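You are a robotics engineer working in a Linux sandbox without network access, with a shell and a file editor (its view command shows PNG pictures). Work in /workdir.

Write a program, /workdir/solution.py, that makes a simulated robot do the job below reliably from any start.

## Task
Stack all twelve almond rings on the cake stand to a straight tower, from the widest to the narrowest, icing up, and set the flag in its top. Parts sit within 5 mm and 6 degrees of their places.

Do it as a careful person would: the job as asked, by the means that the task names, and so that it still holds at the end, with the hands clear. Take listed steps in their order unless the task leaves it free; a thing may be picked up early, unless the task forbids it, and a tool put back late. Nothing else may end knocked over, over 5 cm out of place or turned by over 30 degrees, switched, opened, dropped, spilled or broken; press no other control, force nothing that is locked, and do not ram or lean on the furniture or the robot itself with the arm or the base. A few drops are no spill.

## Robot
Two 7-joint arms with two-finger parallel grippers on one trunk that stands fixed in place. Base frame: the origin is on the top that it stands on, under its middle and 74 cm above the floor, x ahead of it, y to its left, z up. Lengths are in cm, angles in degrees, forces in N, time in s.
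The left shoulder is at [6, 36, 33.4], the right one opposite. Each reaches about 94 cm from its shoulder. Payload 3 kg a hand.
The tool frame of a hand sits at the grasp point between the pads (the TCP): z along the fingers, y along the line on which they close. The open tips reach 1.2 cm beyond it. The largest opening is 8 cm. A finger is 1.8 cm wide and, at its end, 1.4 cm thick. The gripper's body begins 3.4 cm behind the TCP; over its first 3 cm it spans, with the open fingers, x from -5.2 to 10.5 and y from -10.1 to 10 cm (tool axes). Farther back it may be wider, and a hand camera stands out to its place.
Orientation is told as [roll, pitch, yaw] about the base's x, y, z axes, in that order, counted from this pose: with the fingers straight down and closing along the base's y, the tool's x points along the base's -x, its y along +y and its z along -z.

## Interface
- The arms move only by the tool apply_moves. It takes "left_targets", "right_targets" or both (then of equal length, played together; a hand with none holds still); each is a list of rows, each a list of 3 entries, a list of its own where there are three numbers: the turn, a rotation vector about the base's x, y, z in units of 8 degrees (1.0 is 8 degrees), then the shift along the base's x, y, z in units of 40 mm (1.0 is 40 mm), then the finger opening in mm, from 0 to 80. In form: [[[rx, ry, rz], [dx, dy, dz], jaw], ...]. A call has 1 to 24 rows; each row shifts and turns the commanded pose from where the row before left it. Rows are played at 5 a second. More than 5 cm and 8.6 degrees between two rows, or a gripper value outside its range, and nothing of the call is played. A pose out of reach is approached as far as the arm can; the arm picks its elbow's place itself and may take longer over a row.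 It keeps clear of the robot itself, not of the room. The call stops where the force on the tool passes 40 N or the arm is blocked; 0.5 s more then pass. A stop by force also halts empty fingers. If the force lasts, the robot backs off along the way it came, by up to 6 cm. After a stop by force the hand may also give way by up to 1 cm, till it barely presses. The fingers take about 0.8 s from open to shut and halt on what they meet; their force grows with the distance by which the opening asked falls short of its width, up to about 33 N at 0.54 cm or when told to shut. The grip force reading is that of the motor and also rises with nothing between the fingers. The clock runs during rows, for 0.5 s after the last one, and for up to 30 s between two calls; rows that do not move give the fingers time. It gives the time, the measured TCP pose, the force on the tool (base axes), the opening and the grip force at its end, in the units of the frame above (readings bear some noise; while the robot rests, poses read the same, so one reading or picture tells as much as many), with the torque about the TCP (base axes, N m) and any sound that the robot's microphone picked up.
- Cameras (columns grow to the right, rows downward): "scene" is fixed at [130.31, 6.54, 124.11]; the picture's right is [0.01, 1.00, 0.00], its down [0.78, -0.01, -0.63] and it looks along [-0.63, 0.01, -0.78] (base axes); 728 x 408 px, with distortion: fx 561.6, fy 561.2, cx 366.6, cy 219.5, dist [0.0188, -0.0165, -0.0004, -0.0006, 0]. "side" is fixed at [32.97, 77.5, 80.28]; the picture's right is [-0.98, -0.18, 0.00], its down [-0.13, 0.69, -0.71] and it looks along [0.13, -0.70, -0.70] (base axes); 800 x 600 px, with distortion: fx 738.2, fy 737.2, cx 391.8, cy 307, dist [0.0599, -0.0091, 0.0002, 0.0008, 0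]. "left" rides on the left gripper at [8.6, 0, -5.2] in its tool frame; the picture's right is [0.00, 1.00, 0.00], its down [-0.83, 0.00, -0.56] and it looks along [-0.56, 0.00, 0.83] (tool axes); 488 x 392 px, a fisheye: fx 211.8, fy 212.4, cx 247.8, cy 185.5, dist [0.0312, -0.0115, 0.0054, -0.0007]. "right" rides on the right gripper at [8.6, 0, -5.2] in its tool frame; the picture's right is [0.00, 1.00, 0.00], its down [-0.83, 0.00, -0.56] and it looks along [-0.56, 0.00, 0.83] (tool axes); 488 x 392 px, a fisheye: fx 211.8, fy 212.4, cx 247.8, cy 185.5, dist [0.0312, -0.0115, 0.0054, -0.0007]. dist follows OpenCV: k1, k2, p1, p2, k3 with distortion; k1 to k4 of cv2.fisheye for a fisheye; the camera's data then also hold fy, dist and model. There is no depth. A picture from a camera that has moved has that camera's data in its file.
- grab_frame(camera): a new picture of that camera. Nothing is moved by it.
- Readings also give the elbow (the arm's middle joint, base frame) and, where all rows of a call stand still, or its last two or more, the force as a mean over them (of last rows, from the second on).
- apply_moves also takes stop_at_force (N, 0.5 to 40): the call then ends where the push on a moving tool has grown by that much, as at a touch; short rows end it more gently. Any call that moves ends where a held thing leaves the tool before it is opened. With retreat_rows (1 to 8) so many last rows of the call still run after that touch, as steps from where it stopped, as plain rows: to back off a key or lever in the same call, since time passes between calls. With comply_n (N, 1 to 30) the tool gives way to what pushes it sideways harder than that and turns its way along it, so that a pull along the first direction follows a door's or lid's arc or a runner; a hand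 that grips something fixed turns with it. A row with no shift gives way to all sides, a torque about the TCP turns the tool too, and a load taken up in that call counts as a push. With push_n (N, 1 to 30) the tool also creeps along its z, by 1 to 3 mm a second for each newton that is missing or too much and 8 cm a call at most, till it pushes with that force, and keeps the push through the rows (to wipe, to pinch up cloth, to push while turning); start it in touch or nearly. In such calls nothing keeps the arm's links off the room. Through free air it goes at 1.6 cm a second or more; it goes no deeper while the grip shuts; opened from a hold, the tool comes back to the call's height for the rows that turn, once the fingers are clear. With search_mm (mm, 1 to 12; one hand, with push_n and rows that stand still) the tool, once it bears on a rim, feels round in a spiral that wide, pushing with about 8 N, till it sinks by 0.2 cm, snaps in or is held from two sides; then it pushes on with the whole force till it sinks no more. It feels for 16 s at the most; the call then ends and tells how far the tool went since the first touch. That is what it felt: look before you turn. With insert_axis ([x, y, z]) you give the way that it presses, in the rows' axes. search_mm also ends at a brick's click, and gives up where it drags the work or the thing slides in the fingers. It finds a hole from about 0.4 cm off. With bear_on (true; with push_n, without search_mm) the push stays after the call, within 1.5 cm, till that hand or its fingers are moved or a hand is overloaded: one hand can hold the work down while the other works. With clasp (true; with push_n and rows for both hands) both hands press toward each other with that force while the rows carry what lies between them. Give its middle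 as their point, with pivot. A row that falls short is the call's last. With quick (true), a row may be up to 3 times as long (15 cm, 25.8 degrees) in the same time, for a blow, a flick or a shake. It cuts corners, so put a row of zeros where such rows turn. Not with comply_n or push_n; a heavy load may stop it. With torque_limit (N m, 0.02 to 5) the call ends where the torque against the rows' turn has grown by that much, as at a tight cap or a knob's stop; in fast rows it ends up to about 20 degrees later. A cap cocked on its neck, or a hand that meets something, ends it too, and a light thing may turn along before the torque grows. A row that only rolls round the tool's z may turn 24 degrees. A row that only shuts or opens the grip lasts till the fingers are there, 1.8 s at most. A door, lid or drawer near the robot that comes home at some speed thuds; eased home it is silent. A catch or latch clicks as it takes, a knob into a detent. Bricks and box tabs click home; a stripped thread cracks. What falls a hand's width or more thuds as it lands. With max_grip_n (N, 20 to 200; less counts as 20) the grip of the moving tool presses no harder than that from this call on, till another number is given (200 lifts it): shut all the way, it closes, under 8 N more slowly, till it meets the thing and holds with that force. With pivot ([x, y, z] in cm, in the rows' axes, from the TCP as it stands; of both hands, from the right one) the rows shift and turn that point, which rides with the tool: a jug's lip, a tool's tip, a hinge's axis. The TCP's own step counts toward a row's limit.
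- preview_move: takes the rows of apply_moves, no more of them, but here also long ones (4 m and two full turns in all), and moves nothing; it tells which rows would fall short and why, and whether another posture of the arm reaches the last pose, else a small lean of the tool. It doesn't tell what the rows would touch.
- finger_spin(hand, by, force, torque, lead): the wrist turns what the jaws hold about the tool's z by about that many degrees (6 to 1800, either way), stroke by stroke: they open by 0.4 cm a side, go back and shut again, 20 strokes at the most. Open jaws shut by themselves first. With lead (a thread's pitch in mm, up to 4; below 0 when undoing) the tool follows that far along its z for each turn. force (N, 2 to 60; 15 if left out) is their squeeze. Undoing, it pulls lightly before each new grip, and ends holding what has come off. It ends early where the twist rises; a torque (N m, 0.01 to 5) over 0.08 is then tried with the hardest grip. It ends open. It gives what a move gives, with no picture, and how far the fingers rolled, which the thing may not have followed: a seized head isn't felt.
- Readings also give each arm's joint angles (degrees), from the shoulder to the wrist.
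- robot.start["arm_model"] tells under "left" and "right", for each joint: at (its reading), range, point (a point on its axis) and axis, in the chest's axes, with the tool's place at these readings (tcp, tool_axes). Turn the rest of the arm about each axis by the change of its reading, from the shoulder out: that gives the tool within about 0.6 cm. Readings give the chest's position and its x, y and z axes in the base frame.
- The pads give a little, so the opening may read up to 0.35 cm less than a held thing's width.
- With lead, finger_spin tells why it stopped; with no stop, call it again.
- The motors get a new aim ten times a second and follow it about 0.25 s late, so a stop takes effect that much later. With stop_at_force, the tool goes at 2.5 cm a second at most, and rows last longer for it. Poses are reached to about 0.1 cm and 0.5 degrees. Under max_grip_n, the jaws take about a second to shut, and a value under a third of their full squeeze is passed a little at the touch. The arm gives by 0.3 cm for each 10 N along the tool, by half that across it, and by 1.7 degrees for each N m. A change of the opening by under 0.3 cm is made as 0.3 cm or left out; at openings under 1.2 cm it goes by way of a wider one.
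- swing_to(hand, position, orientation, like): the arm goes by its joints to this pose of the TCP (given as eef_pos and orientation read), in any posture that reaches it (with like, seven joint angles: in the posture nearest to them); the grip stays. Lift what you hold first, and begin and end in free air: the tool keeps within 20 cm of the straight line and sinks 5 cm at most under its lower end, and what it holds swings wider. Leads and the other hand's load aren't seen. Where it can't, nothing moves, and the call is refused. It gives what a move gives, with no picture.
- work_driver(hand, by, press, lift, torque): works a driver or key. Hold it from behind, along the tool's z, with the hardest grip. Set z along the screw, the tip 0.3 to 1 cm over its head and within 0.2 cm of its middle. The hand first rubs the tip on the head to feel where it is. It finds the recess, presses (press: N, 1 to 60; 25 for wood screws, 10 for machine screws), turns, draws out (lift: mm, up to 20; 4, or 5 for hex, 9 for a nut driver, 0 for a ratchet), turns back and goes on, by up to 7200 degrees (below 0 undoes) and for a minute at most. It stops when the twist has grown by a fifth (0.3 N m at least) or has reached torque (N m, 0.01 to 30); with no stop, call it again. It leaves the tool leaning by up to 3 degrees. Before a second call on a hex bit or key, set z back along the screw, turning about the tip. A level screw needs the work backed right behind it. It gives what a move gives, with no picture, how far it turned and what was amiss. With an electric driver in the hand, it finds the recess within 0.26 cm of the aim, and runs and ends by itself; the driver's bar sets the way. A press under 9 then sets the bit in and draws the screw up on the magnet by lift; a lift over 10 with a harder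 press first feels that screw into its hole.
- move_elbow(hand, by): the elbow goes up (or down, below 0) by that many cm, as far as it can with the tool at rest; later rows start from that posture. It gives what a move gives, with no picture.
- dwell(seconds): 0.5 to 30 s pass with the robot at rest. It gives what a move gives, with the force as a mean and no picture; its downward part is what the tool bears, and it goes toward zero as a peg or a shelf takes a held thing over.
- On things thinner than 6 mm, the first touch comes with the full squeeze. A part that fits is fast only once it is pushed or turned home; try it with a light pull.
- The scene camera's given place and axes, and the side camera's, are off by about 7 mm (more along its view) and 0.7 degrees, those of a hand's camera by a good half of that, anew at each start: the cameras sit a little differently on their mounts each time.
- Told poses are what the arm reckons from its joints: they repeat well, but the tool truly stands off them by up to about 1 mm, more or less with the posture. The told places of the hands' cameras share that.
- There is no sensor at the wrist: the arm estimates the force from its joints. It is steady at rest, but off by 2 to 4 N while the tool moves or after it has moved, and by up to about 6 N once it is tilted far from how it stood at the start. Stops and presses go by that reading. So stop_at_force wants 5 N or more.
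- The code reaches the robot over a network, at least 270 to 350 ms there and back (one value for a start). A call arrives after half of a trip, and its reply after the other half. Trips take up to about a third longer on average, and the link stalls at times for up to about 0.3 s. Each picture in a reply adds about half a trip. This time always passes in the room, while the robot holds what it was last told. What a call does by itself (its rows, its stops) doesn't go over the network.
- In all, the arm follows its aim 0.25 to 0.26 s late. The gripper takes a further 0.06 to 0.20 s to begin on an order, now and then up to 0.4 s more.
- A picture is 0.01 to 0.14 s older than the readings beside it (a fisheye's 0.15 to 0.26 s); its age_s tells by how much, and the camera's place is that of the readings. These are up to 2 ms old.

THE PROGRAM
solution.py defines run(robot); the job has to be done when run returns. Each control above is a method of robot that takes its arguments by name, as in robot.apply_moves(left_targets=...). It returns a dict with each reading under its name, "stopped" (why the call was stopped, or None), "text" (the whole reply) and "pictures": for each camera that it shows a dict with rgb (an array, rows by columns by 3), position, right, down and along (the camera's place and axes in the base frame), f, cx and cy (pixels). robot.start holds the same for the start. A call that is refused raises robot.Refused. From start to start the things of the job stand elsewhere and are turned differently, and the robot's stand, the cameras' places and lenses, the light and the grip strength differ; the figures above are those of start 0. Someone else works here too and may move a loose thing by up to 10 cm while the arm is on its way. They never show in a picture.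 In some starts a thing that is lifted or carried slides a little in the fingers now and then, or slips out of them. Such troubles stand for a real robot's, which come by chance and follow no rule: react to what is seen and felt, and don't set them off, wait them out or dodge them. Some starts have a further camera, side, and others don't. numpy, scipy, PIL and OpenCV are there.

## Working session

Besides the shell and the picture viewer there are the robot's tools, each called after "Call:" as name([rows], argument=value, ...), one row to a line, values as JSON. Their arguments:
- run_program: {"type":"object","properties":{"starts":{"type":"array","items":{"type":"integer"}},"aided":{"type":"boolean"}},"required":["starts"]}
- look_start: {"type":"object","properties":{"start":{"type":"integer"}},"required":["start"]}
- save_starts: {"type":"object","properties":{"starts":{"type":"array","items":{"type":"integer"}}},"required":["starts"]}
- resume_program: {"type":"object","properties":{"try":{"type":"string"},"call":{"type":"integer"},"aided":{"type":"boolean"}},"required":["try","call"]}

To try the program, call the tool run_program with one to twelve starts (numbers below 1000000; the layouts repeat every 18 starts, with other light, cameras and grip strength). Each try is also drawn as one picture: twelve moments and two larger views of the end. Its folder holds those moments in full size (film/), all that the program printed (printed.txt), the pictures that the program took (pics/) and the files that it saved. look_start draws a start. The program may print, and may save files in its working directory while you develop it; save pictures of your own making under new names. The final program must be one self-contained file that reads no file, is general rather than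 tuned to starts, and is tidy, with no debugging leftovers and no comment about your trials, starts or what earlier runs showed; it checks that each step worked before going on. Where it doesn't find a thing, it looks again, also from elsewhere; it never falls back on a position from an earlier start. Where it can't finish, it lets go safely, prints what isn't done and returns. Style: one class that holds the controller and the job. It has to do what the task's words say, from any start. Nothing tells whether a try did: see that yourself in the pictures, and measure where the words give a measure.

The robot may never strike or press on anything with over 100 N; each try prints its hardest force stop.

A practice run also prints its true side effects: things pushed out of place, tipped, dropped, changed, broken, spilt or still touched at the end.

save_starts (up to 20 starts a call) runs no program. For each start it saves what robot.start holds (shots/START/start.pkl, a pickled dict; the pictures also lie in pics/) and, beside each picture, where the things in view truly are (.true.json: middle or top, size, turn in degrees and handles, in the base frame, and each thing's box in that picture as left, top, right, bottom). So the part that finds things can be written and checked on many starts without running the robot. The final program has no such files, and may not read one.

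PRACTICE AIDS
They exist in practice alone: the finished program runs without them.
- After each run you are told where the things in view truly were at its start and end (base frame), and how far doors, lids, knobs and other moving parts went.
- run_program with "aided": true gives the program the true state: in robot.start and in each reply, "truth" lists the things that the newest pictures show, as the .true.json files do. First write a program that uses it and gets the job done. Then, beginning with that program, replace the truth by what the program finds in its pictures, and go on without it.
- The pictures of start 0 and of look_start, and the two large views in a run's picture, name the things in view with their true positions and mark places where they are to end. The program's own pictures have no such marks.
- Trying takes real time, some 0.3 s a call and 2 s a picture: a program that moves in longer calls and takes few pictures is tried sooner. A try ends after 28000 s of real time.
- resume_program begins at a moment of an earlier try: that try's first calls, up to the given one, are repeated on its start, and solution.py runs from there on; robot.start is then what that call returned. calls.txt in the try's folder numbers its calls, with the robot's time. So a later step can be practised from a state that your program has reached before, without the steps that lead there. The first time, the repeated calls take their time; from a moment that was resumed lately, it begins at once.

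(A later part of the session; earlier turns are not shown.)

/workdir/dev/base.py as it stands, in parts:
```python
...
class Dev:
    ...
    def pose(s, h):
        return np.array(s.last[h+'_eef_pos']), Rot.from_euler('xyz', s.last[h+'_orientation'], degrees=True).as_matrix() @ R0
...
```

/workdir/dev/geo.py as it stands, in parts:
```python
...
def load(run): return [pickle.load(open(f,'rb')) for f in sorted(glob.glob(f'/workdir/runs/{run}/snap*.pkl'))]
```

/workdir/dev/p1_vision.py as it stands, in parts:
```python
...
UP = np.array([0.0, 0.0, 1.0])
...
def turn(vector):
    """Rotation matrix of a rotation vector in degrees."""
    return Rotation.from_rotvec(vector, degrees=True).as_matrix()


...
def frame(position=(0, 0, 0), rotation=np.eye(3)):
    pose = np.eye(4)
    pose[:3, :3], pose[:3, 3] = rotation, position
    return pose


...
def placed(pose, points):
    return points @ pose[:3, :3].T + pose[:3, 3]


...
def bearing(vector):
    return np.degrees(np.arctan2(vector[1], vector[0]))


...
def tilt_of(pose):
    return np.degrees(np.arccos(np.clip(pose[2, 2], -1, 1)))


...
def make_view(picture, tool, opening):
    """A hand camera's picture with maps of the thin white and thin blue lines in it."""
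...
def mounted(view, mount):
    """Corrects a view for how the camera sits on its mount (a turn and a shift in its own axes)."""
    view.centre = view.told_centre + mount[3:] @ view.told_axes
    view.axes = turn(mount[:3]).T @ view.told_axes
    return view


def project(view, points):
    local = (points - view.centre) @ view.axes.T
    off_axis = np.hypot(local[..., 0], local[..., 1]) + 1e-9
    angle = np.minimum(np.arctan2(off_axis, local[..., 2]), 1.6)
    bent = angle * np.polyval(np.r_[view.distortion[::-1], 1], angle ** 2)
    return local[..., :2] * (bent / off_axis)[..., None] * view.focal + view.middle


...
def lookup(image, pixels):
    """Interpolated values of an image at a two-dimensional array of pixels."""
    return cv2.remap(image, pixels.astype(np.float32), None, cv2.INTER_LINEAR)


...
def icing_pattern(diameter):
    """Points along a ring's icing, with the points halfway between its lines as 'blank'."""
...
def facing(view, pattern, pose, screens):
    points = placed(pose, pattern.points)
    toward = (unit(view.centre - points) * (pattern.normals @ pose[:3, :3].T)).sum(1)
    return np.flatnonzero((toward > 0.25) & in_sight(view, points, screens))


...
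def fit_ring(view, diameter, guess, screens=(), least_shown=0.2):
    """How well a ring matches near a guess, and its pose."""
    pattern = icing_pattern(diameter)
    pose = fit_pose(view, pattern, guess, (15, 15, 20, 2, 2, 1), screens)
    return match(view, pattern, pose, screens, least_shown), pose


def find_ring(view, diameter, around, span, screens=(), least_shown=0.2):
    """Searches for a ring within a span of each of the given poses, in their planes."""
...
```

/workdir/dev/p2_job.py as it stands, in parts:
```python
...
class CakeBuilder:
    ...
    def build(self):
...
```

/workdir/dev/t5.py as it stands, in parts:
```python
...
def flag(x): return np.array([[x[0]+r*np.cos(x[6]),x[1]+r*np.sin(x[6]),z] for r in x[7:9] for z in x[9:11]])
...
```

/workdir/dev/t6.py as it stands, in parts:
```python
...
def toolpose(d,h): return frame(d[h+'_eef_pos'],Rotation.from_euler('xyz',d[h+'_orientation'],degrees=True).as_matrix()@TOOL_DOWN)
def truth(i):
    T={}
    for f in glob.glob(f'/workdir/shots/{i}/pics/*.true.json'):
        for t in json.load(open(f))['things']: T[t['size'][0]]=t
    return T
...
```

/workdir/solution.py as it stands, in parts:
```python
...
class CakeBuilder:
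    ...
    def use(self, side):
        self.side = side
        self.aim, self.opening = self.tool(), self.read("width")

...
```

Call:
run_program(starts=[1,2,4,7,12,14], aided=true)

```text
start 1: the program ran to its end; ended at 305 s after 244 calls; force stops 0; side effects: none; picture: runs/010_start1/film.png
truly, at the start (base frame, cm): china cake stand middle [37.1, 6.7, 1.7], turned 45.0 degrees; almond ring middle [9.5, -14.3, 1.1], turned 46.0 degrees; almond ring middle [59.5, 33.7, 1.1], turned 79.0 degrees; almond ring middle [29.4, -13.6, 1.1], turned 120.0 degrees; almond ring middle [59.2, 14.1, 1.1], turned 153.0 degrees; almond ring middle [70.6, 23.5, 1.1], turned -170.0 degrees; almond ring middle [19.2, -2.0, 1.1], turned -129.0 degrees; almond ring middle [47.6, 25.8, 1.1], turned -96.0 degrees; almond ring middle [19.1, -26.5, 1.1], turned -55.0 degrees; almond ring middle [9.5, -14.3, 1.1], turned -18.0 degrees; almond ring middle [59.5, 33.7, 1.1], turned 15.0 degrees; almond ring middle [29.4, -13.6, 1.1], turned 56.0 degrees; almond ring middle [59.2, 14.1, 1.1], turned 89.0 degrees; marzipan top with flag middle [50.4, 16.8, 4.2], turned 52.0 degrees; almond ring tray middle [58.7, 23.9, 0.7], turned 42.0 degrees
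truly, at the end (base frame, cm): china cake stand middle [37.1, 6.7, 1.7], turned 45.0 degrees; almond ring middle [37.0, 6.8, 4.1], turned 100.0 degrees; almond ring middle [37.1, 6.7, 5.4], turned 36.0 degrees; almond ring middle [29.4, -13.6, 1.1], turned 120.0 degrees; almond ring middle [59.2, 14.1, 1.1], turned 153.0 degrees; almond ring middle [70.6, 23.5, 1.1], turned -170.0 degrees; almond ring middle [19.2, -2.0, 1.1], turned -129.0 degrees; almond ring middle [47.6, 25.8, 1.1], turned -96.0 degrees; almond ring middle [19.1, -26.5, 1.1], turned -55.0 degrees; almond ring middle [9.4, -14.8, 1.1], turned -18.0 degrees; almond ring middle [60.0, 33.7, 1.1], turned 15.0 degrees; almond ring middle [29.4, -13.6, 1.1], turned 56.0 degrees; almond ring middle [59.2, 14.1, 1.1], turned 89.0 degrees; marzipan top with flag middle [50.4, 16.8, 4.2], turned 52.0 degrees; almond ring sheet middle [19.0, -14.1, 0.4], turned 46.0 degrees
6, -18.91, 3.26] [0.1, 0.3, 169.8] w 1.91 0.0 F [-1.8, -2.0, 0.0] q [24, 49, 44, 112, -53, 41, -89] pv 1
      snap 65 ['pick_ring', 'approach_ring']
   not where it was 0.65 [ 0.02 -0.06  0.08]
      mv t286 6 [28.48, -18.89, 10.78] [0.2, 0.2, 169.8] w 1.91 0.1 F [0.3, -0.8, -0.9] q [18, 41, 51, 115, -46, 46, -93] pv 1
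      snap 66 ['pick_ring', 'approach_ring']
      seen 12.4:0.79(29.4,-13.6,1.0) 11.6:0.90(59.0,14.2,1.3) 10.8:0.89(70.0,23.6,1.7) 9.2:0.87(47.6,25.7,1.5) 8.4:0.90(19.5,-26.4,1.3) 7.6:0.85(9.6,-14.6,1.7) 6.8:0.92(59.5,33.8,1.1) 6.0:0.93(29.5,-13.6,1.1) 5.2:0.88(59.0,14.2,1.2) | stand [37.1  6.7] | flag (array([49.3, 15.5,  2. ]), 53, 0.9)
      mv t289 6 [28.48, -18.88, 3.3] [0.1, 0.3, 169.8] w 1.91 0.1 F [0.3, 0.6, 0.3] q [24, 49, 44, 112, -54, 41, -89] pv 1
      snap 67 ['pick_ring', 'approach_ring']
   not where it was 0.67 [ 0.01 -0.05  0.09]
      mv t292 6 [28.46, -18.86, 10.74] [0.2, 0.2, 169.8] w 1.91 0.0 F [0.2, -2.0, -2.0] q [18, 41, 52, 115, -46, 46, -93] pv 1
      snap 68 ['pick_ring', 'approach_ring']
      seen 12.4:0.79(29.4,-13.6,1.0) 11.6:0.90(59.0,14.2,1.3) 10.8:0.89(70.0,23.6,1.7) 9.2:0.87(47.6,25.7,1.5) 8.4:0.90(19.5,-26.4,1.3) 7.6:0.85(9.6,-14.6,1.7) 6.8:0.92(59.5,33.8,1.1) 6.0:0.92(29.4,-13.6,1.2) 5.2:0.88(59.0,14.2,1.2) | stand [37.1  6.7] | flag (array([49.3, 15.5,  2. ]), 53, 0.9)
      mv t296 6 [28.45, -18.85, 3.26] [0.1, 0.3, 169.8] w 1.91 0.0 F [-0.8, -1.7, -0.2] q [24, 49, 44, 112, -53, 41, -89] pv 1
      snap 69 ['pick_ring', 'approach_ring']
   not where it was 0.66 [ 0.08 -0.07  0.08]
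      mv t299 6 [28.38, -18.85, 10.71] [0.2, 0.2, 169.8] w 1.91 0.1 F [-0.6, -1.8, -1.1] q [18, 41, 51, 115, -46, 46, -93] pv 1
      snap 70 ['pick_ring', 'approach_ring']
      seen 12.4:0.79(29.4,-13.6,1.0) 11.6:0.90(59.0,14.2,1.3) 10.8:0.89(70.0,23.6,1.7) 9.2:0.87(47.6,25.7,1.5) 8.4:0.90(19.5,-26.4,1.3) 7.6:0.85(9.6,-14.6,1.7) 6.8:0.92(59.5,33.8,1.1) 6.0:0.94(29.4,-13.6,1.1) 5.2:0.88(59.0,14.2,1.2) | stand [37.1  6.7] | flag (array([49.3, 15.5,  2. ]), 53, 0.9)
      mv t302 6 [28.48, -18.89, 3.31] [0.1, 0.3, 169.8] w 1.91 0.0 F [-1.1, -1.2, -0.8] q [24, 49, 44, 112, -53, 41, -89] pv 1
      snap 71 ['pick_ring', 'approach_ring']
   not where it was 0.68 [ 0.02 -0.04  0.06]
Setback: the 12.4 cm ring couldn't be made out.
      mv t304 3 [28.46, -18.87, 9.25] [0.2, 0.3, 169.8] w 1.91 0.1 F [-0.9, -1.2, -1.6] q [19, 43, 50, 115, -48, 45, -92] pv 0
Not done: 10 rings aren't stacked and the flag isn't set.
cpu 38.294495792

start 2: the program crashed; ended at 99 s after 76 calls; force stops 0; side effects: none; picture: runs/010_start2/film.png
truly, at the start (base frame, cm): china cake stand middle [37.8, 6.5, 1.7], turned 43.0 degrees; almond ring middle [10.4, -18.1, 1.1], turned 52.0 degrees; almond ring middle [61.8, 35.0, 1.1], turned 79.0 degrees; almond ring middle [30.2, -15.4, 1.1], turned 126.0 degrees; almond ring middle [61.4, 15.4, 1.1], turned 153.0 degrees; almond ring middle [72.9, 24.8, 1.1], turned -170.0 degrees; almond ring middle [18.9, -4.9, 1.1], turned -123.0 degrees; almond ring middle [49.9, 27.0, 1.1], turned -96.0 degrees; almond ring middle [21.3, -29.2, 1.1], turned -49.0 degrees; almond ring middle [10.4, -18.1, 1.1], turned -12.0 degrees; almond ring middle [61.8, 35.0, 1.1], turned 15.0 degrees; almond ring middle [30.2, -15.4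, 1.1], turned 62.0 degrees; almond ring middle [61.4, 15.4, 1.1], turned 89.0 degrees; marzipan top with flag middle [52.7, 18.1, 4.2], turned 52.0 degrees; almond ring tray middle [61.0, 25.2, 0.7], turned 42.0 degrees
truly, at the end (base frame, cm): china cake stand middle [37.8, 6.5, 1.7], turned 43.0 degrees; almond ring middle [10.4, -18.1, 1.1], turned 52.0 degrees; almond ring middle [61.8, 35.0, 1.1], turned 79.0 degrees; almond ring middle [30.2, -15.4, 1.1], turned 126.0 degrees; almond ring middle [61.4, 15.4, 1.1], turned 153.0 degrees; almond ring middle [72.9, 24.8, 1.1], turned -170.0 degrees; almond ring middle [18.9, -4.9, 1.1], turned -123.0 degrees; almond ring middle [49.9, 27.0, 1.1], turned -96.0 degrees; almond ring middle [21.3, -29.2, 1.1], turned -49.0 degrees; almond ring middle [10.4, -18.1, 1.1], turned -12.0 degrees; almond ring middle [61.8, 35.0, 1.1], turned 15.0 degrees; almond ring middle [30.2, -15.4, 1.1], turned 62.0 degrees; almond ring middle [61.4, 15.4, 1.1], turned 89.0 degrees; marzipan top with flag middle [52.7, 18.1, 4.2], turned 52.0 degrees; almond ring sheet middle [19.8, -16.9, 0.4], turned 52.0 degrees; pink cake box left front ear middle [26.4, -7.2, -35.9], turned to -0.0 degrees (shut 90.0, open 0.0)
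truly, parts that move: pink cake box left front ear turns from 90 (shut) to 0 (open) degrees: -0 at the start, -0 to -0 on the way, -0 at the end
8:0.82(61.2,34.4,2.2) 6.0:0.95(30.2,-15.4,1.1) 5.2:0.87(60.8,15.4,2.2) | stand [38.   6.5] | flag (array([51.3, 16.3,  2. ]), 51, 0.16)
      pv left hand would fall short: row 3, 4, 5, 6, 7, 8, 9, 10, 11, 12, 13 (row 3: the arm would meet the other arm; short by 0.5 cm and 5.0 degrees; no clear posture reaches the last pose from here)
      pv left hand would fall short: row 3, 4, 5, 6, 7, 8, 9, 10, 11, 12, 13, 14 (row 3: the arm would meet the other arm; short by 0.6 cm and 6.0 degrees; no clear posture reaches the last pose from here)
      pv left hand would fall short: row 2, 3, 4, 5, 6, 7, 8, 9 (row 2: the arm would meet the other arm; short by 0.9 cm and 1.0 degrees; another posture of the arm reaches the last pose)
Traceback (most recent call last):
  File "solution.py", line 1210, in run
    spy.job.build(); print('cpu', time.process_time() - t)
    ~~~~~~~~~~~~~^^
  File "solution.py", line 1162, in build
    self.next_step()
    ~~~~~~~~~~~~~~^^
  File "solution.py", line 1152, in next_step
    self.pick_ring(DIAMETERS[len(self.tower)])
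    ~~~~~~~~~~~~~~^^^^^^^^^^^^^^^^^^^^^^^^^^^^
  File "solution.py", line 1207, in pick_ring
    print('== ring', D); super().pick_ring(D)
                         ~~~~~~~~~~~~~~~~~^^^
  File "solution.py", line 986, in pick_ring
    ring, grip = self.approach_ring(diameter)
                 ~~~~~~~~~~~~~~~~~~^^^^^^^^^^
  File "solution.py", line 951, in approach_ring
    self.travel(shifted(grip, UP * HOVER))
    ~~~~~~~~~~~^^^^^^^^^^^^^^^^^^^^^^^^^^^
  File "solution.py", line 769, in travel
    self.move(*self.route(goal))
    ~~~~~~~~~^^^^^^^^^^^^^^^^^^^
  File "solution.py", line 717, in move
    self.play(rows[first:first + 24], **options)
    ~~~~~~~~~^^^^^^^^^^^^^^^^^^^^^^^^^^^^^^^^^^^
  File "solution.py", line 706, in play
    self.reading = self.robot.apply_moves(**{f"{self.side}_targets": rows}, **options)
                   ~~~~~~~~~~~~~~~~~~~~~~^^^^^^^^^^^^^^^^^^^^^^^^^^^^^^^^^^^^^^^^^^^^^
  File "solution.py", line 1185, in apply_moves
    o = s.r.apply_moves(**k); s.last = o; s.note(o); s.calls += 1
                                          ~~~~~~^^^
  File "solution.py", line 1213, in _note
    k = round(t['size'][0], 1); old = s.truth.get(k)
              ~^^^^^^^^
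KeyError: 'size'

start 4: the program crashed; ended at 4 s after 3 calls; force stops 0; side effects: none; picture: runs/010_start4/film.png
truly, at the start (base frame, cm): china cake stand middle [37.9, 6.4, 1.7], turned 51.0 degrees; almond ring middle [8.6, -15.4, 1.1], turned 48.0 degrees; almond ring middle [60.0, 36.8, 1.1], turned 81.0 degrees; almond ring middle [28.5, -13.9, 1.1], turned 122.0 degrees; almond ring middle [60.4, 17.1, 1.1], turned 155.0 degrees; almond ring middle [71.5, 27.0, 1.1], turned -168.0 degrees; almond ring middle [17.8, -2.7, 1.1], turned -127.0 degrees; almond ring middle [48.4, 28.3, 1.1], turned -94.0 degrees; almond ring middle [18.8, -29.2, 1.1], turned 118.0 degrees; almond ring middle [8.6, -15.4, 1.1], turned -16.0 degrees; almond ring middle [60.0, 36.8, 1.1], turned 17.0 degrees; almond ring middle [28.5, -13.9, 1.1], turned 58.0 degrees; almond ring middle [60.4, 17.1, 1.1], turned 91.0 degrees; marzipan top with flag middle [51.6, 19.5, 4.2], turned 54.0 degrees; almond ring tray middle [59.6, 26.9, 0.7], turned 44.0 degrees
truly, at the end (base frame, cm): china cake stand middle [37.9, 6.4, 1.7], turned 51.0 degrees; almond ring middle [8.6, -15.4, 1.1], turned 48.0 degrees; almond ring middle [60.0, 36.8, 1.1], turned 81.0 degrees; almond ring middle [28.5, -13.9, 1.1], turned 122.0 degrees; almond ring middle [60.4, 17.1, 1.1], turned 155.0 degrees; almond ring middle [71.5, 27.0, 1.1], turned -168.0 degrees; almond ring middle [17.8, -2.7, 1.1], turned -127.0 degrees; almond ring middle [48.4, 28.3, 1.1], turned -94.0 degrees; almond ring middle [18.8, -29.2, 1.1], turned 118.0 degrees; almond ring middle [8.6, -15.4, 1.1], turned -16.0 degrees; almond ring middle [60.0, 36.8, 1.1], turned 17.0 degrees; almond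 ring middle [28.5, -13.9, 1.1], turned 58.0 degrees; almond ring middle [60.4, 17.1, 1.1], turned 91.0 degrees; marzipan top with flag middle [51.6, 19.5, 4.2], turned 54.0 degrees; almond ring tray middle [59.6, 26.9, 0.7], turned 44.0 degrees
      snap 0 ['next_step', 'survey']
      seen 13.2:0.80(60.6,36.4,1.2) 11.6:0.83(60.8,17.0,1.5) 10.8:0.70(71.2,26.6,2.0) 9.2:0.84(49.1,28.0,1.5) 6.8:0.70(60.6,36.2,1.5) 5.2:0.80(60.9,17.0,1.3) | stand [38.8  6.2] | flag (array([51.3, 18.1,  2. ]), 53, 0.32)
      snap 1 ['next_step', 'survey']
      seen 13.2:0.80(60.6,36.4,1.2) 11.6:0.83(60.8,17.0,1.5) 10.8:0.70(71.2,26.6,2.0) 9.2:0.84(49.1,28.0,1.5) 6.8:0.70(60.6,36.2,1.5) 5.2:0.80(60.9,17.0,1.3) | stand [38.8  6.2] | flag (array([51.3, 18.1,  2. ]), 53, 0.32)
Traceback (most recent call last):
  File "solution.py", line 1210, in run
    spy.job.build(); print('cpu', time.process_time() - t)
    ~~~~~~~~~~~~~^^
  File "solution.py", line 1162, in build
    self.next_step()
    ~~~~~~~~~~~~~~^^
  File "solution.py", line 1149, in next_step
    self.survey()
    ~~~~~~~~~~~^^
  File "solution.py", line 877, in survey
    self.take_arm(self.nearer_arm())
    ~~~~~~~~~~~~~^^^^^^^^^^^^^^^^^^^
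  File "solution.py", line 782, in take_arm
    self.travel(frame(self.shoulder() + 65 * heading(outward) + 35 * UP, hand_rotation(outward)))
    ~~~~~~~~~~~^^^^^^^^^^^^^^^^^^^^^^^^^^^^^^^^^^^^^^^^^^^^^^^^^^^^^^^^^^^^^^^^^^^^^^^^^^^^^^^^^^
  File "solution.py", line 769, in travel
    self.move(*self.route(goal))
    ~~~~~~~~~^^^^^^^^^^^^^^^^^^^
  File "solution.py", line 717, in move
    self.play(rows[first:first + 24], **options)
    ~~~~~~~~~^^^^^^^^^^^^^^^^^^^^^^^^^^^^^^^^^^^
  File "solution.py", line 706, in play
    self.reading = self.robot.apply_moves(**{f"{self.side}_targets": rows}, **options)
                   ~~~~~~~~~~~~~~~~~~~~~~^^^^^^^^^^^^^^^^^^^^^^^^^^^^^^^^^^^^^^^^^^^^^
  File "solution.py", line 1185, in apply_moves
    o = s.r.apply_moves(**k); s.last = o; s.note(o); s.calls += 1
Refused: 80.1 is not a number from 0 to 80

start 7: the program crashed; ended at 4 s after 3 calls; force stops 0; side effects: none; picture: runs/010_start7/film.png
truly, at the start (base frame, cm): china cake stand middle [38.4, 6.0, 1.7], turned 48.0 degrees; almond ring middle [9.2, -13.2, 1.1], turned 45.0 degrees; almond ring middle [58.7, 35.4, 1.1], turned 90.0 degrees; almond ring middle [29.1, -12.9, 1.1], turned 119.0 degrees; almond ring middle [62.0, 16.0, 1.1], turned 164.0 degrees; almond ring middle [71.5, 27.3, 1.1], turned -159.0 degrees; almond ring middle [19.2, -1.1, 1.1], turned -130.0 degrees; almond ring middle [48.5, 25.3, 1.1], turned -85.0 degrees; almond ring middle [18.2, -28.1, 1.1], turned -19.0 degrees; almond ring middle [9.2, -13.2, 1.1], turned -19.0 degrees; almond ring middle [58.7, 35.4, 1.1], turned 26.0 degrees; almond ring middle [29.1, -12.9, 1.1], turned 55.0 degrees; almond ring middle [62.0, 16.0, 1.1], turned 100.0 degrees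; marzipan top with flag middle [52.9, 17.0, 4.2], turned 63.0 degrees; almond ring tray middle [59.8, 25.5, 0.7], turned 53.0 degrees
truly, at the end (base frame, cm): china cake stand middle [38.4, 6.0, 1.7], turned 48.0 degrees; almond ring middle [9.2, -13.2, 1.1], turned 45.0 degrees; almond ring middle [58.7, 35.4, 1.1], turned 90.0 degrees; almond ring middle [29.1, -12.9, 1.1], turned 119.0 degrees; almond ring middle [62.0, 16.0, 1.1], turned 164.0 degrees; almond ring middle [71.5, 27.3, 1.1], turned -159.0 degrees; almond ring middle [19.2, -1.1, 1.1], turned -130.0 degrees; almond ring middle [48.5, 25.3, 1.1], turned -85.0 degrees; almond ring middle [18.2, -28.1, 1.1], turned -19.0 degrees; almond ring middle [9.2, -13.2, 1.1], turned -19.0 degrees; almond ring middle [58.7, 35.4, 1.1], turned 26.0 degrees; almond ring middle [29.1, -12.9, 1.1], turned 55.0 degrees; almond ring middle [62.0, 16.0, 1.1], turned 100.0 degrees; marzipan top with flag middle [52.9, 17.0, 4.2], turned 63.0 degrees; almond ring tray middle [59.8, 25.5, 0.7], turned 53.0 degrees
      snap 0 ['next_step', 'survey']
      seen 13.2:0.86(58.7,35.1,1.7) 11.6:0.84(62.0,16.0,1.5) 10.8:0.80(70.7,27.1,2.4) 9.2:0.88(48.7,25.3,1.6) 6.8:0.80(58.8,35.2,1.4) 5.2:0.83(61.9,16.0,1.7) | stand [38.6  5.9] | flag (array([52.3, 15.6,  2. ]), 61, 0.36)
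      snap 1 ['next_step', 'survey']
      seen 13.2:0.86(58.7,35.1,1.7) 11.6:0.84(62.0,16.0,1.5) 10.8:0.80(70.7,27.1,2.4) 9.2:0.88(48.7,25.3,1.6) 6.8:0.80(58.8,35.2,1.4) 5.2:0.83(61.9,16.0,1.7) | stand [38.6  5.9] | flag (array([52.3, 15.6,  2. ]), 61, 0.36)
Traceback (most recent call last):
  File "solution.py", line 1210, in run
    spy.job.build(); print('cpu', time.process_time() - t)
    ~~~~~~~~~~~~~^^
  File "solution.py", line 1162, in build
    self.next_step()
    ~~~~~~~~~~~~~~^^
  File "solution.py", line 1149, in next_step
    self.survey()
    ~~~~~~~~~~~^^
  File "solution.py", line 877, in survey
    self.take_arm(self.nearer_arm())
    ~~~~~~~~~~~~~^^^^^^^^^^^^^^^^^^^
  File "solution.py", line 782, in take_arm
    self.travel(frame(self.shoulder() + 65 * heading(outward) + 35 * UP, hand_rotation(outward)))
    ~~~~~~~~~~~^^^^^^^^^^^^^^^^^^^^^^^^^^^^^^^^^^^^^^^^^^^^^^^^^^^^^^^^^^^^^^^^^^^^^^^^^^^^^^^^^^
  File "solution.py", line 769, in travel
    self.move(*self.route(goal))
    ~~~~~~~~~^^^^^^^^^^^^^^^^^^^
  File "solution.py", line 717, in move
    self.play(rows[first:first + 24], **options)
    ~~~~~~~~~^^^^^^^^^^^^^^^^^^^^^^^^^^^^^^^^^^^
  File "solution.py", line 706, in play
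    self.reading = self.robot.apply_moves(**{f"{self.side}_targets": rows}, **options)
                   ~~~~~~~~~~~~~~~~~~~~~~^^^^^^^^^^^^^^^^^^^^^^^^^^^^^^^^^^^^^^^^^^^^^
  File "solution.py", line 1185, in apply_moves
    o = s.r.apply_moves(**k); s.last = o; s.note(o); s.calls += 1
Refused: 80.1 is not a number from 0 to 80

start 12: the program crashed; ended at 119 s after 71 calls; force stops 0; side effects: none; picture: runs/010_start12/film.png
truly, at the start (base frame, cm): china cake stand middle [36.0, -12.7, 1.7], turned 129.0 degrees; almond ring middle [60.3, -39.9, 1.1], turned 130.0 degrees; almond ring middle [9.6, 11.9, 1.1], turned 175.0 degrees; almond ring middle [61.6, -20.0, 1.1], turned -156.0 degrees; almond ring middle [29.2, 13.4, 1.1], turned -111.0 degrees; almond ring middle [18.7, 23.9, 1.1], turned -74.0 degrees; almond ring middle [49.0, -29.0, 1.1], turned -45.0 degrees; almond ring middle [18.8, 0.8, 1.1], turned 0.0 degrees; almond ring middle [72.1, -29.9, 1.1], turned 127.0 degrees; almond ring middle [60.3, -39.9, 1.1], turned 66.0 degrees; almond ring middle [9.6, 11.9, 1.1], turned 111.0 degrees; almond ring middle [61.6, -20.0, 1.1], turned 140.0 degrees; almond ring middle [29.2, 13.4, 1.1], turned -175.0 degrees; marzipan top with flag middle [27.4, 4.5, 4.2], turned 148.0 degrees; almond ring sheet middle [60.9, -30.4, 0.4], turned 130.0 degrees
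truly, at the end (base frame, cm): china cake stand middle [36.0, -12.7, 1.7], turned 129.0 degrees; almond ring middle [35.9, -12.7, 4.1], turned 166.0 degrees; almond ring middle [36.0, -12.8, 5.4], turned 126.0 degrees; almond ring middle [61.6, -20.0, 1.1], turned -156.0 degrees; almond ring middle [29.2, 13.4, 1.1], turned -111.0 degrees; almond ring middle [18.7, 23.9, 1.1], turned -74.0 degrees; almond ring middle [49.0, -29.0, 1.1], turned -45.0 degrees; almond ring middle [18.8, 0.8, 1.1], turned 0.0 degrees; almond ring middle [72.1, -29.9, 1.1], turned 127.0 degrees; almond ring middle [60.3, -39.5, 1.1], turned 66.0 degrees; almond ring middle [9.2, 11.8, 1.1], turned 110.0 degrees; almond ring middle [61.6, -20.0, 1.1], turned 140.0 degrees; almond ring middle [29.2, 13.4, 1.1], turned -175.0 degrees; marzipan top with flag middle [27.4, 4.5, 4.2], turned 148.0 degrees; almond ring sheet middle [60.9, -30.4, 0.4], turned 130.0 degrees; pink cake box left front ear middle [49.6, -23.1, -35.9], turned to -0.0 degrees (shut 90.0, open 0.0)
truly, parts that move: pink cake box left front ear turns from 90 (shut) to 0 (open) degrees: -0 at the start, -0 to -0 on the way, -0 at the end
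[60.9, -30.4, 0.4] -> [19.5, 12.0, 0.7] tilt 0 yaw 138.0
      snap 18 ['next_step', 'place_ring']
   stand 0.83 [-0.01  0.03  0.  ]
ring 13.2: 0.10 cm and 0.4 degrees off 0.98 [ 0.04 -0.07  0.06]
== ring 12.4
      TRUE 31.0 [19.5, 12.0, 0.7] -> [60.9, -30.4, 0.4] tilt 0 yaw 130.0
      mv t115 12 [62.18, -26.17, 11.96] [0.0, -0.1, 8.2] w 2.44 0.1 F [-1.7, -1.0, 0.9] q [-33, 30, 43, 122, -33, 40, 24] pv 1
      snap 19 ['pick_ring', 'approach_ring']
      seen 12.4:0.94(61.6,-20.0,1.1) 10.8:0.90(18.6,23.6,1.2) 10.0:0.89(47.9,-29.4,1.5) 9.2:0.87(19.1,-0.2,1.8) 8.4:0.90(71.8,-30.0,1.4) 7.6:0.93(60.2,-39.4,1.2) 6.8:0.92(9.6,11.8,1.2) 6.0:0.94(61.5,-20.0,1.2) | stand [ 36.  -12.7] | flag (array([28.7,  3. ,  2. ]), 147, 0.62)
Traceback (most recent call last):
  File "solution.py", line 1210, in run
    spy.job.build(); print('cpu', time.process_time() - t)
    ~~~~~~~~~~~~~^^
  File "solution.py", line 1162, in build
    self.next_step()
    ~~~~~~~~~~~~~~^^
  File "solution.py", line 1152, in next_step
    self.pick_ring(DIAMETERS[len(self.tower)])
    ~~~~~~~~~~~~~~^^^^^^^^^^^^^^^^^^^^^^^^^^^^
  File "solution.py", line 1207, in pick_ring
    print('== ring', D); super().pick_ring(D)
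                         ~~~~~~~~~~~~~~~~~^^^
  File "solution.py", line 986, in pick_ring
    ring, grip = self.approach_ring(diameter)
                 ~~~~~~~~~~~~~~~~~~^^^^^^^^^^
  File "solution.py", line 951, in approach_ring
    self.travel(shifted(grip, UP * HOVER))
    ~~~~~~~~~~~^^^^^^^^^^^^^^^^^^^^^^^^^^^
  File "solution.py", line 769, in travel
    self.move(*self.route(goal))
    ~~~~~~~~~^^^^^^^^^^^^^^^^^^^
  File "solution.py", line 717, in move
    self.play(rows[first:first + 24], **options)
    ~~~~~~~~~^^^^^^^^^^^^^^^^^^^^^^^^^^^^^^^^^^^
  File "solution.py", line 706, in play
    self.reading = self.robot.apply_moves(**{f"{self.side}_targets": rows}, **options)
                   ~~~~~~~~~~~~~~~~~~~~~~^^^^^^^^^^^^^^^^^^^^^^^^^^^^^^^^^^^^^^^^^^^^^
  File "solution.py", line 1185, in apply_moves
    o = s.r.apply_moves(**k); s.last = o; s.note(o); s.calls += 1
                                          ~~~~~~^^^
  File "solution.py", line 1213, in _note
    k = round(t['size'][0], 1); old = s.truth.get(k)
              ~^^^^^^^^
KeyError: 'size'

start 14: the program crashed; ended at 51 s after 35 calls; force stops 0; side effects: none; picture: runs/010_start14/film.png
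truly, at the start (base frame, cm): china cake stand middle [37.1, 6.7, 1.7], turned 45.0 degrees; almond ring middle [8.7, -14.2, 1.1], turned 39.0 degrees; almond ring middle [58.9, 34.2, 1.1], turned 92.0 degrees; almond ring middle [28.6, -15.8, 1.1], turned 113.0 degrees; almond ring middle [63.0, 15.0, 1.1], turned 166.0 degrees; almond ring middle [72.0, 26.8, 1.1], turned -157.0 degrees; almond ring middle [19.8, -3.1, 1.1], turned -136.0 degrees; almond ring middle [49.1, 23.7, 1.1], turned -83.0 degrees; almond ring middle [16.9, -27.4, 1.1], turned -62.0 degrees; almond ring middle [8.7, -14.2, 1.1], turned -25.0 degrees; almond ring middle [58.9, 34.2, 1.1], turned 28.0 degrees; almond ring middle [28.6, -15.8, 1.1], turned 49.0 degrees; almond ring middle [63.0, 15.0, 1.1], turned 102.0 degrees; marzipan top with flag middle [53.9, 15.6, 4.2], turned 65.0 degrees; almond ring tray middle [60.3, 24.4, 0.7], turned 55.0 degrees
truly, at the end (base frame, cm): china cake stand middle [37.1, 6.7, 1.7], turned 45.0 degrees; almond ring middle [8.7, -14.2, 1.1], turned 39.0 degrees; almond ring middle [58.9, 34.2, 1.1], turned 92.0 degrees; almond ring middle [28.6, -15.8, 1.1], turned 113.0 degrees; almond ring middle [63.0, 15.0, 1.1], turned 166.0 degrees; almond ring middle [72.0, 26.8, 1.1], turned -157.0 degrees; almond ring middle [19.8, -3.1, 1.1], turned -136.0 degrees; almond ring middle [49.1, 23.7, 1.1], turned -83.0 degrees; almond ring middle [16.9, -27.4, 1.1], turned -62.0 degrees; almond ring middle [8.7, -14.2, 1.1], turned -25.0 degrees; almond ring middle [58.9, 34.2, 1.1], turned 28.0 degrees; almond ring middle [28.6, -15.8, 1.1], turned 49.0 degrees; almond ring middle [63.0, 15.0, 1.1], turned 102.0 degrees; marzipan top with flag middle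 [53.9, 15.6, 4.2], turned 65.0 degrees; almond ring sheet middle [18.2, -15.0, 0.4], turned 39.0 degrees; pink cake box left front ear middle [26.4, -7.2, -35.9], turned to -0.0 degrees (shut 90.0, open 0.0)
truly, parts that move: pink cake box left front ear turns from 90 (shut) to 0 (open) degrees: -0 at the start, -0 to -0 on the way, -0 at the end
) | stand [37.2  6.7] | flag (array([52.9, 14. ,  2. ]), 64, 0.64)
      pv left hand would fall short: row 3, 4, 5, 6, 7, 8, 9, 10 (row 3: the arm would meet the other arm; short by 0.8 cm and 8.0 degrees; no clear posture reaches the last pose from here; it does with the tool turned by [-26.0, 15.0, 0.0] degrees about the base axes)
      pv left hand would fall short: row 3, 4, 5, 6, 7, 8, 9, 10, 11 (row 3: the arm would meet the other arm; short by 0.9 cm and 8.0 degrees; no clear posture reaches the last pose from here)
      pv left hand would fall short: row 3, 4, 5, 6, 7, 8, 9, 10, 11, 12, 13 (row 3: the arm would meet the other arm; short by 0.8 cm and 8.0 degrees; no clear posture reaches the last pose from here)
Traceback (most recent call last):
  File "solution.py", line 1210, in run
    spy.job.build(); print('cpu', time.process_time() - t)
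    ~~~~~~~~~~~~~^^
  File "solution.py", line 1162, in build
    self.next_step()
    ~~~~~~~~~~~~~~^^
  File "solution.py", line 1152, in next_step
    self.pick_ring(DIAMETERS[len(self.tower)])
    ~~~~~~~~~~~~~~^^^^^^^^^^^^^^^^^^^^^^^^^^^^
  File "solution.py", line 1207, in pick_ring
    print('== ring', D); super().pick_ring(D)
                         ~~~~~~~~~~~~~~~~~^^^
  File "solution.py", line 986, in pick_ring
    ring, grip = self.approach_ring(diameter)
                 ~~~~~~~~~~~~~~~~~~^^^^^^^^^^
  File "solution.py", line 951, in approach_ring
    self.travel(shifted(grip, UP * HOVER))
    ~~~~~~~~~~~^^^^^^^^^^^^^^^^^^^^^^^^^^^
  File "solution.py", line 769, in travel
    self.move(*self.route(goal))
    ~~~~~~~~~^^^^^^^^^^^^^^^^^^^
  File "solution.py", line 717, in move
    self.play(rows[first:first + 24], **options)
    ~~~~~~~~~^^^^^^^^^^^^^^^^^^^^^^^^^^^^^^^^^^^
  File "solution.py", line 706, in play
    self.reading = self.robot.apply_moves(**{f"{self.side}_targets": rows}, **options)
                   ~~~~~~~~~~~~~~~~~~~~~~^^^^^^^^^^^^^^^^^^^^^^^^^^^^^^^^^^^^^^^^^^^^^
  File "solution.py", line 1185, in apply_moves
    o = s.r.apply_moves(**k); s.last = o; s.note(o); s.calls += 1
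                                          ~~~~~~^^^
  File "solution.py", line 1213, in _note
    k = round(t['size'][0], 1); old = s.truth.get(k)
              ~^^^^^^^^
KeyError: 'size'
```

```bash
cd /workdir/dev; cat > p3_dev.py <<'EOF'


# ---- development harness
import pickle, time, traceback, builtins
_log = open('log.txt', 'w', buffering=1)
def print(*a):
    builtins.print(*a, file=_log)
    if str(a[0]).startswith(('Setback', 'Not done', 'The tower', 'flag:')): builtins.print(*[str(x)[:150] for x in a])
class Spy:
    def __init__(s, robot):
        s.r = robot; s.start = robot.start; s.Refused = robot.Refused; s.n = 0; s.last = robot.start; s.truth = {}; s.previews = 0; s.calls = 0
    def note(s, o):
        for t in o.get('truth', []) or []:
            if 'size' not in t or t['size'][0] > 20: continue
            k = round(t['size'][0], 1); old = s.truth.get(k)
            if old and (np.abs(np.subtract(old['centre'], t['centre'])).max() > 0.25 or abs(old.get('tilt', 0) - t.get('tilt', 0)) > 2):
                print('      TRUE', k, old['centre'], '->', t['centre'], 'tilt', t.get('tilt'), 'yaw', t['yaw'])
            s.truth[k] = t
    def moved(s, o, h, what):
        s.last = o; s.note(o); s.calls += 1
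        if o['stopped'] or o.get('heard') or 'short' in o['text']: print('   !!', o['clock'], o['stopped'], '| heard', o.get('heard'), '|', o['text'].split('\n')[0][:400])
        print('      mv#%d t%.0f' % (s.calls, o['clock']), what, o[h + '_eef_pos'], o[h + '_orientation'], 'w', o[h + '_width'], o[h + '_finger_force'], 'F', o[h + '_force'], 'q', np.round(o[h + '_joint angles']).astype(int).tolist(), 'pv', s.previews)
        s.previews = 0
        return o
    def apply_moves(s, **k):
        h = 'left' if 'left_targets' in k else 'right'
        return s.moved(s.r.apply_moves(**k), h, len(k[h + '_targets']))
    def swing_to(s, **k): return s.moved(s.r.swing_to(**k), k['hand'], 'swing')
    def move_elbow(s, **k): return s.moved(s.r.move_elbow(**k), k['hand'], 'elbow')
    def preview_move(s, **k):
        s.previews += 1; s.calls += 1; o = s.r.preview_move(**k)
        if 'every row is in reach' not in o['text'] and s.previews < 4: print('      pv', o['text'][:260].replace('\n', ' '))
        return o
    def grab_frame(s, camera):
        o = s.r.grab_frame(camera=camera); s.note(o); s.calls += 1
        d = dict(pic=o['pictures'][camera], cam=camera, mount=s.job.mounts.get(camera), read={k: v for k, v in s.last.items() if k not in ('pictures', 'text', 'truth')}, truth=o.get('truth'),
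                 tower=list(s.job.tower), stand=s.job.stand, load=s.job.load and dict(vars(s.job.load)), tag=[f.name for f in traceback.extract_stack()[-5:-2]])
        pickle.dump(d, open('snap%03d.pkl' % s.n, 'wb')); print('      snap', s.n, d['tag'][-2:]); s.n += 1
        return o
    def __getattr__(s, n): return getattr(s.r, n)
class DevBuilder(CakeBuilder):
    def note_all(self, *a, **k):
        super().note_all(*a, **k)
        print('      seen', ' '.join('%s:%.2f(%.1f,%.1f,%.1f)' % (D, r, *p[:3, 3]) for D, (r, p) in sorted(self.loose.items(), reverse=True)), '| stand', self.stand is not None and self.stand[:2, 3].round(1), '| flag', self.flag and (self.flag.pose[:3, 3].round(1), round(bearing(self.flag.pose[:3, 0])), round(self.flag.cloth_score, 2)))
    def pick_ring(self, D):
        print('== ring', D); super().pick_ring(D)
def run(robot):
    spy = Spy(robot); spy.job = DevBuilder(spy); t = time.process_time()
    spy.job.build(); print('cpu', time.process_time() - t)
EOF
sed -i 's/self.aim, self.opening = self.tool(), self.read("width")/self.aim, self.opening = self.tool(), min(self.read("width"), 8.0)/' p2_job.py
cat > show.py <<'EOF'
from t6 import *
import sys
def snap(run,n): 
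    d=pickle.load(open(glob.glob(f'/workdir/runs/{run}/snap{n:03d}.pkl')[0],'rb')); h=d['cam']
    v=mounted(make_view(d['pic'],toolpose(d['read'],h),d['read'][h+'_width']),d['mount']); return d,v
def tr(d):
    return {round(t['size'][0],1):t for t in d['truth'] or [] if 'size' in t}
def draw(d,v,items=(),scale=2):
    im=cv2.resize(d['pic']['rgb'][...,::-1],None,fx=scale,fy=scale,interpolation=cv2.INTER_CUBIC).copy()
    for P,col in items:
        for x,y in (project(v,P)+.5)*scale-.5: cv2.circle(im,(int(round(x)),int(round(y))),1,col,-1)
    return im
if __name__=='__main__':
    ims=[draw(*snap(sys.argv[1],int(n)),scale=2 if len(sys.argv)<5 else 1) for n in sys.argv[2:]]
    k=2 if len(ims)<3 else 3
    while len(ims)>k and len(ims)%k: ims.append(ims[0]*0)
    cv2.imwrite('../my/show.png',np.vstack([np.hstack(ims[i:i+k]) for i in range(0,len(ims),k)]))
EOF
python3 - <<'EOF'
from show import *
d,v=snap('010_start1',69); t=tr(d)[12.4]
g=find_ring(v,12.4,[frame((*t['centre'][:2],1.05))],1)
print(g[0],g[1][:3,3],tilt_of(g[1]))
cv2.imwrite('../my/show.png',draw(d,v,[(placed(g[1],icing_pattern(12.4).points),(0,255,0))],2))
EOF
grep -n -B12 -m1 "meet the other" ../runs/010_start14/printed.txt | cut -c1-220
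```

```text
0.3643402206848135 [ 23.15985249 -12.64987567   0.94725105] 2.9737184322217054
34-      TRUE 31.0 [18.2, -15.0, 0.4] -> [60.3, 24.4, 0.7] tilt 0 yaw 55.0
35-      mv t34 11 [31.07, 8.44, 13.29] [0.0, 34.1, -148.6] w 2.36 0.1 F [0.5, 2.2, -0.1] q [26, -3, 31, 157, -57, 40, -42] pv 1
36-      TRUE 31.0 [60.3, 24.4, 0.7] -> [18.2, -15.0, 0.4] tilt 0 yaw 39.0
37-      TRUE 31.0 [18.2, -15.0, 0.4] -> [60.3, 24.4, 0.7] tilt 0 yaw 55.0
38-      snap 7 ['next_step', 'calibrate']
39-      TRUE 31.0 [60.3, 24.4, 0.7] -> [18.2, -15.0, 0.4] tilt 0 yaw 39.0
40-      mv t38 12 [38.32, 6.14, 14.07] [0.3, 4.9, 171.5] w 2.36 0.0 F [-1.0, -0.1, 0.5] q [22, 2, 20, 152, -8, 23, -139] pv 1
41-      TRUE 31.0 [18.2, -15.0, 0.4] -> [60.3, 24.4, 0.7] tilt 0 yaw 55.0
42-      TRUE 31.0 [60.3, 24.4, 0.7] -> [18.2, -15.0, 0.4] tilt 0 yaw 39.0
43-      snap 8 ['next_step', 'calibrate']
44-camera mount [-0.1   0.81  0.33  0.02 -0.31  0.23], residual 0.10 px
45-== ring 14.0
46:      pv left hand would fall short: row 8, 9, 10 (row 8: the arm would meet the other arm; short by 2.7 cm and 3.0 degrees; no clear posture reaches the last pose from here; it does with the tool turned by [-14.0, -6
```

View /workdir/my/show.png

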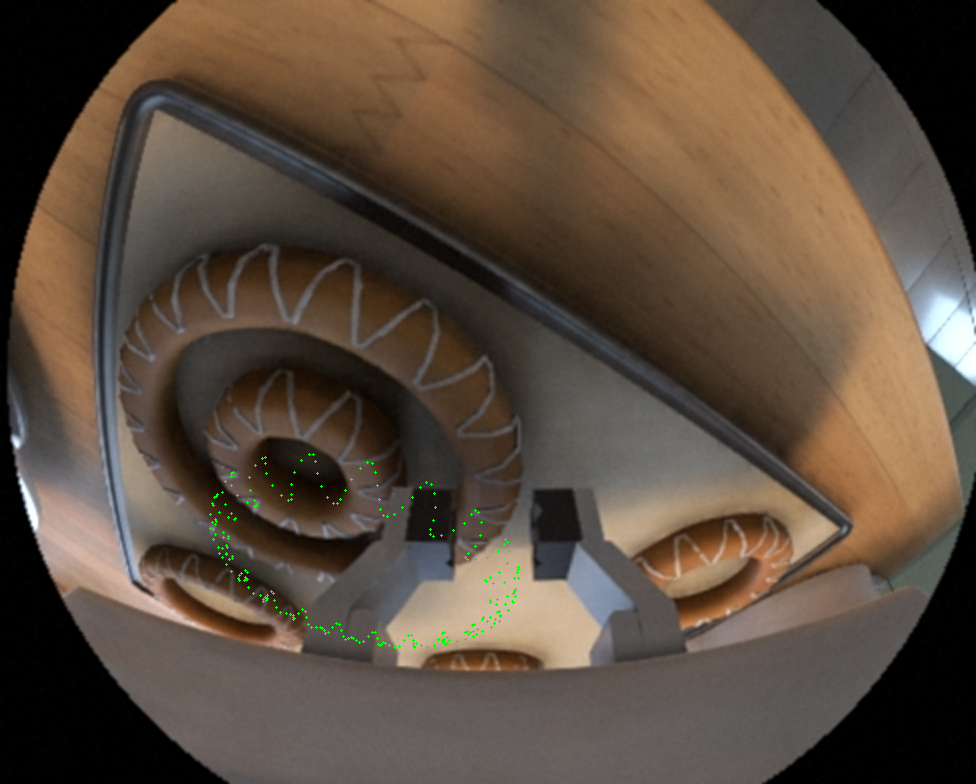

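```bash
cd /workdir/dev; python3 - <<'EOF'
from show import *
d,v=snap('010_start1',69); t=tr(d)[12.4]
print(t)
best=max((fit_ring(v,12.4,frame((*t['centre'][:2],1.05),turn(UP*a))) for a in np.arange(0,17,2.)),key=lambda f:f[0])
print(best[0],best[1][:3,3],tilt_of(best[1]))
pat=icing_pattern(12.4); idx=facing(v,pat,best[1],())
a=draw(d,v,[(placed(best[1],pat.points[idx]),(0,255,0)),(placed(best[1],pat.blank[idx]),(0,0,255))],3)[300:950,150:900]
b=cv2.resize(np.clip(v.icing*500,0,255).astype(np.uint8),None,fx=3,fy=3)[300:950,150:900]
cv2.imwrite('../my/show.png',np.hstack([a,cv2.cvtColor(b,cv2.COLOR_GRAY2BGR)]))
line,blank=lookup(v.icing,project(v,placed(best[1],np.stack([pat.points[idx],pat.blank[idx]]))))
print((np.bincount(pat.group[idx],line-blank)/np.maximum(1,np.bincount(pat.group[idx]))).round(2))
rgb=d['pic']['rgb']; print(rgb[150,135:155].tolist())
EOF
```

```text
{'name': 'almond ring', 'centre': [29.4, -13.6, 1.1], 'size': [12.4, 12.4, 1.3], 'yaw': 120.0, 'tilt': 0, 'foot_top_z': [0.4, 1.7]}
0.6589007931872924 [ 29.45295485 -13.64895909   1.08999841] 0.46964498678918204
[ 0.24  0.1   0.02  0.02 -0.02 -0.   -0.02  0.08 -0.01  0.    0.    0.
  0.01  0.04  0.04  0.09  0.29  0.38  0.41  0.41  0.37]
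[[92, 69, 51], [87, 66, 51], [89, 73, 63], [106, 96, 91], [114, 110, 106], [106, 99, 97], [94, 81, 74], [88, 70, 55], [88, 66, 49], [88, 66, 47], [86, 64, 44], [88, 65, 47], [88, 66, 48], [83, 65, 50], [87, 76, 66], [100, 93, 91], [106, 103, 105], [110, 108, 111], [105, 99, 100], [87, 74, 67]]
```

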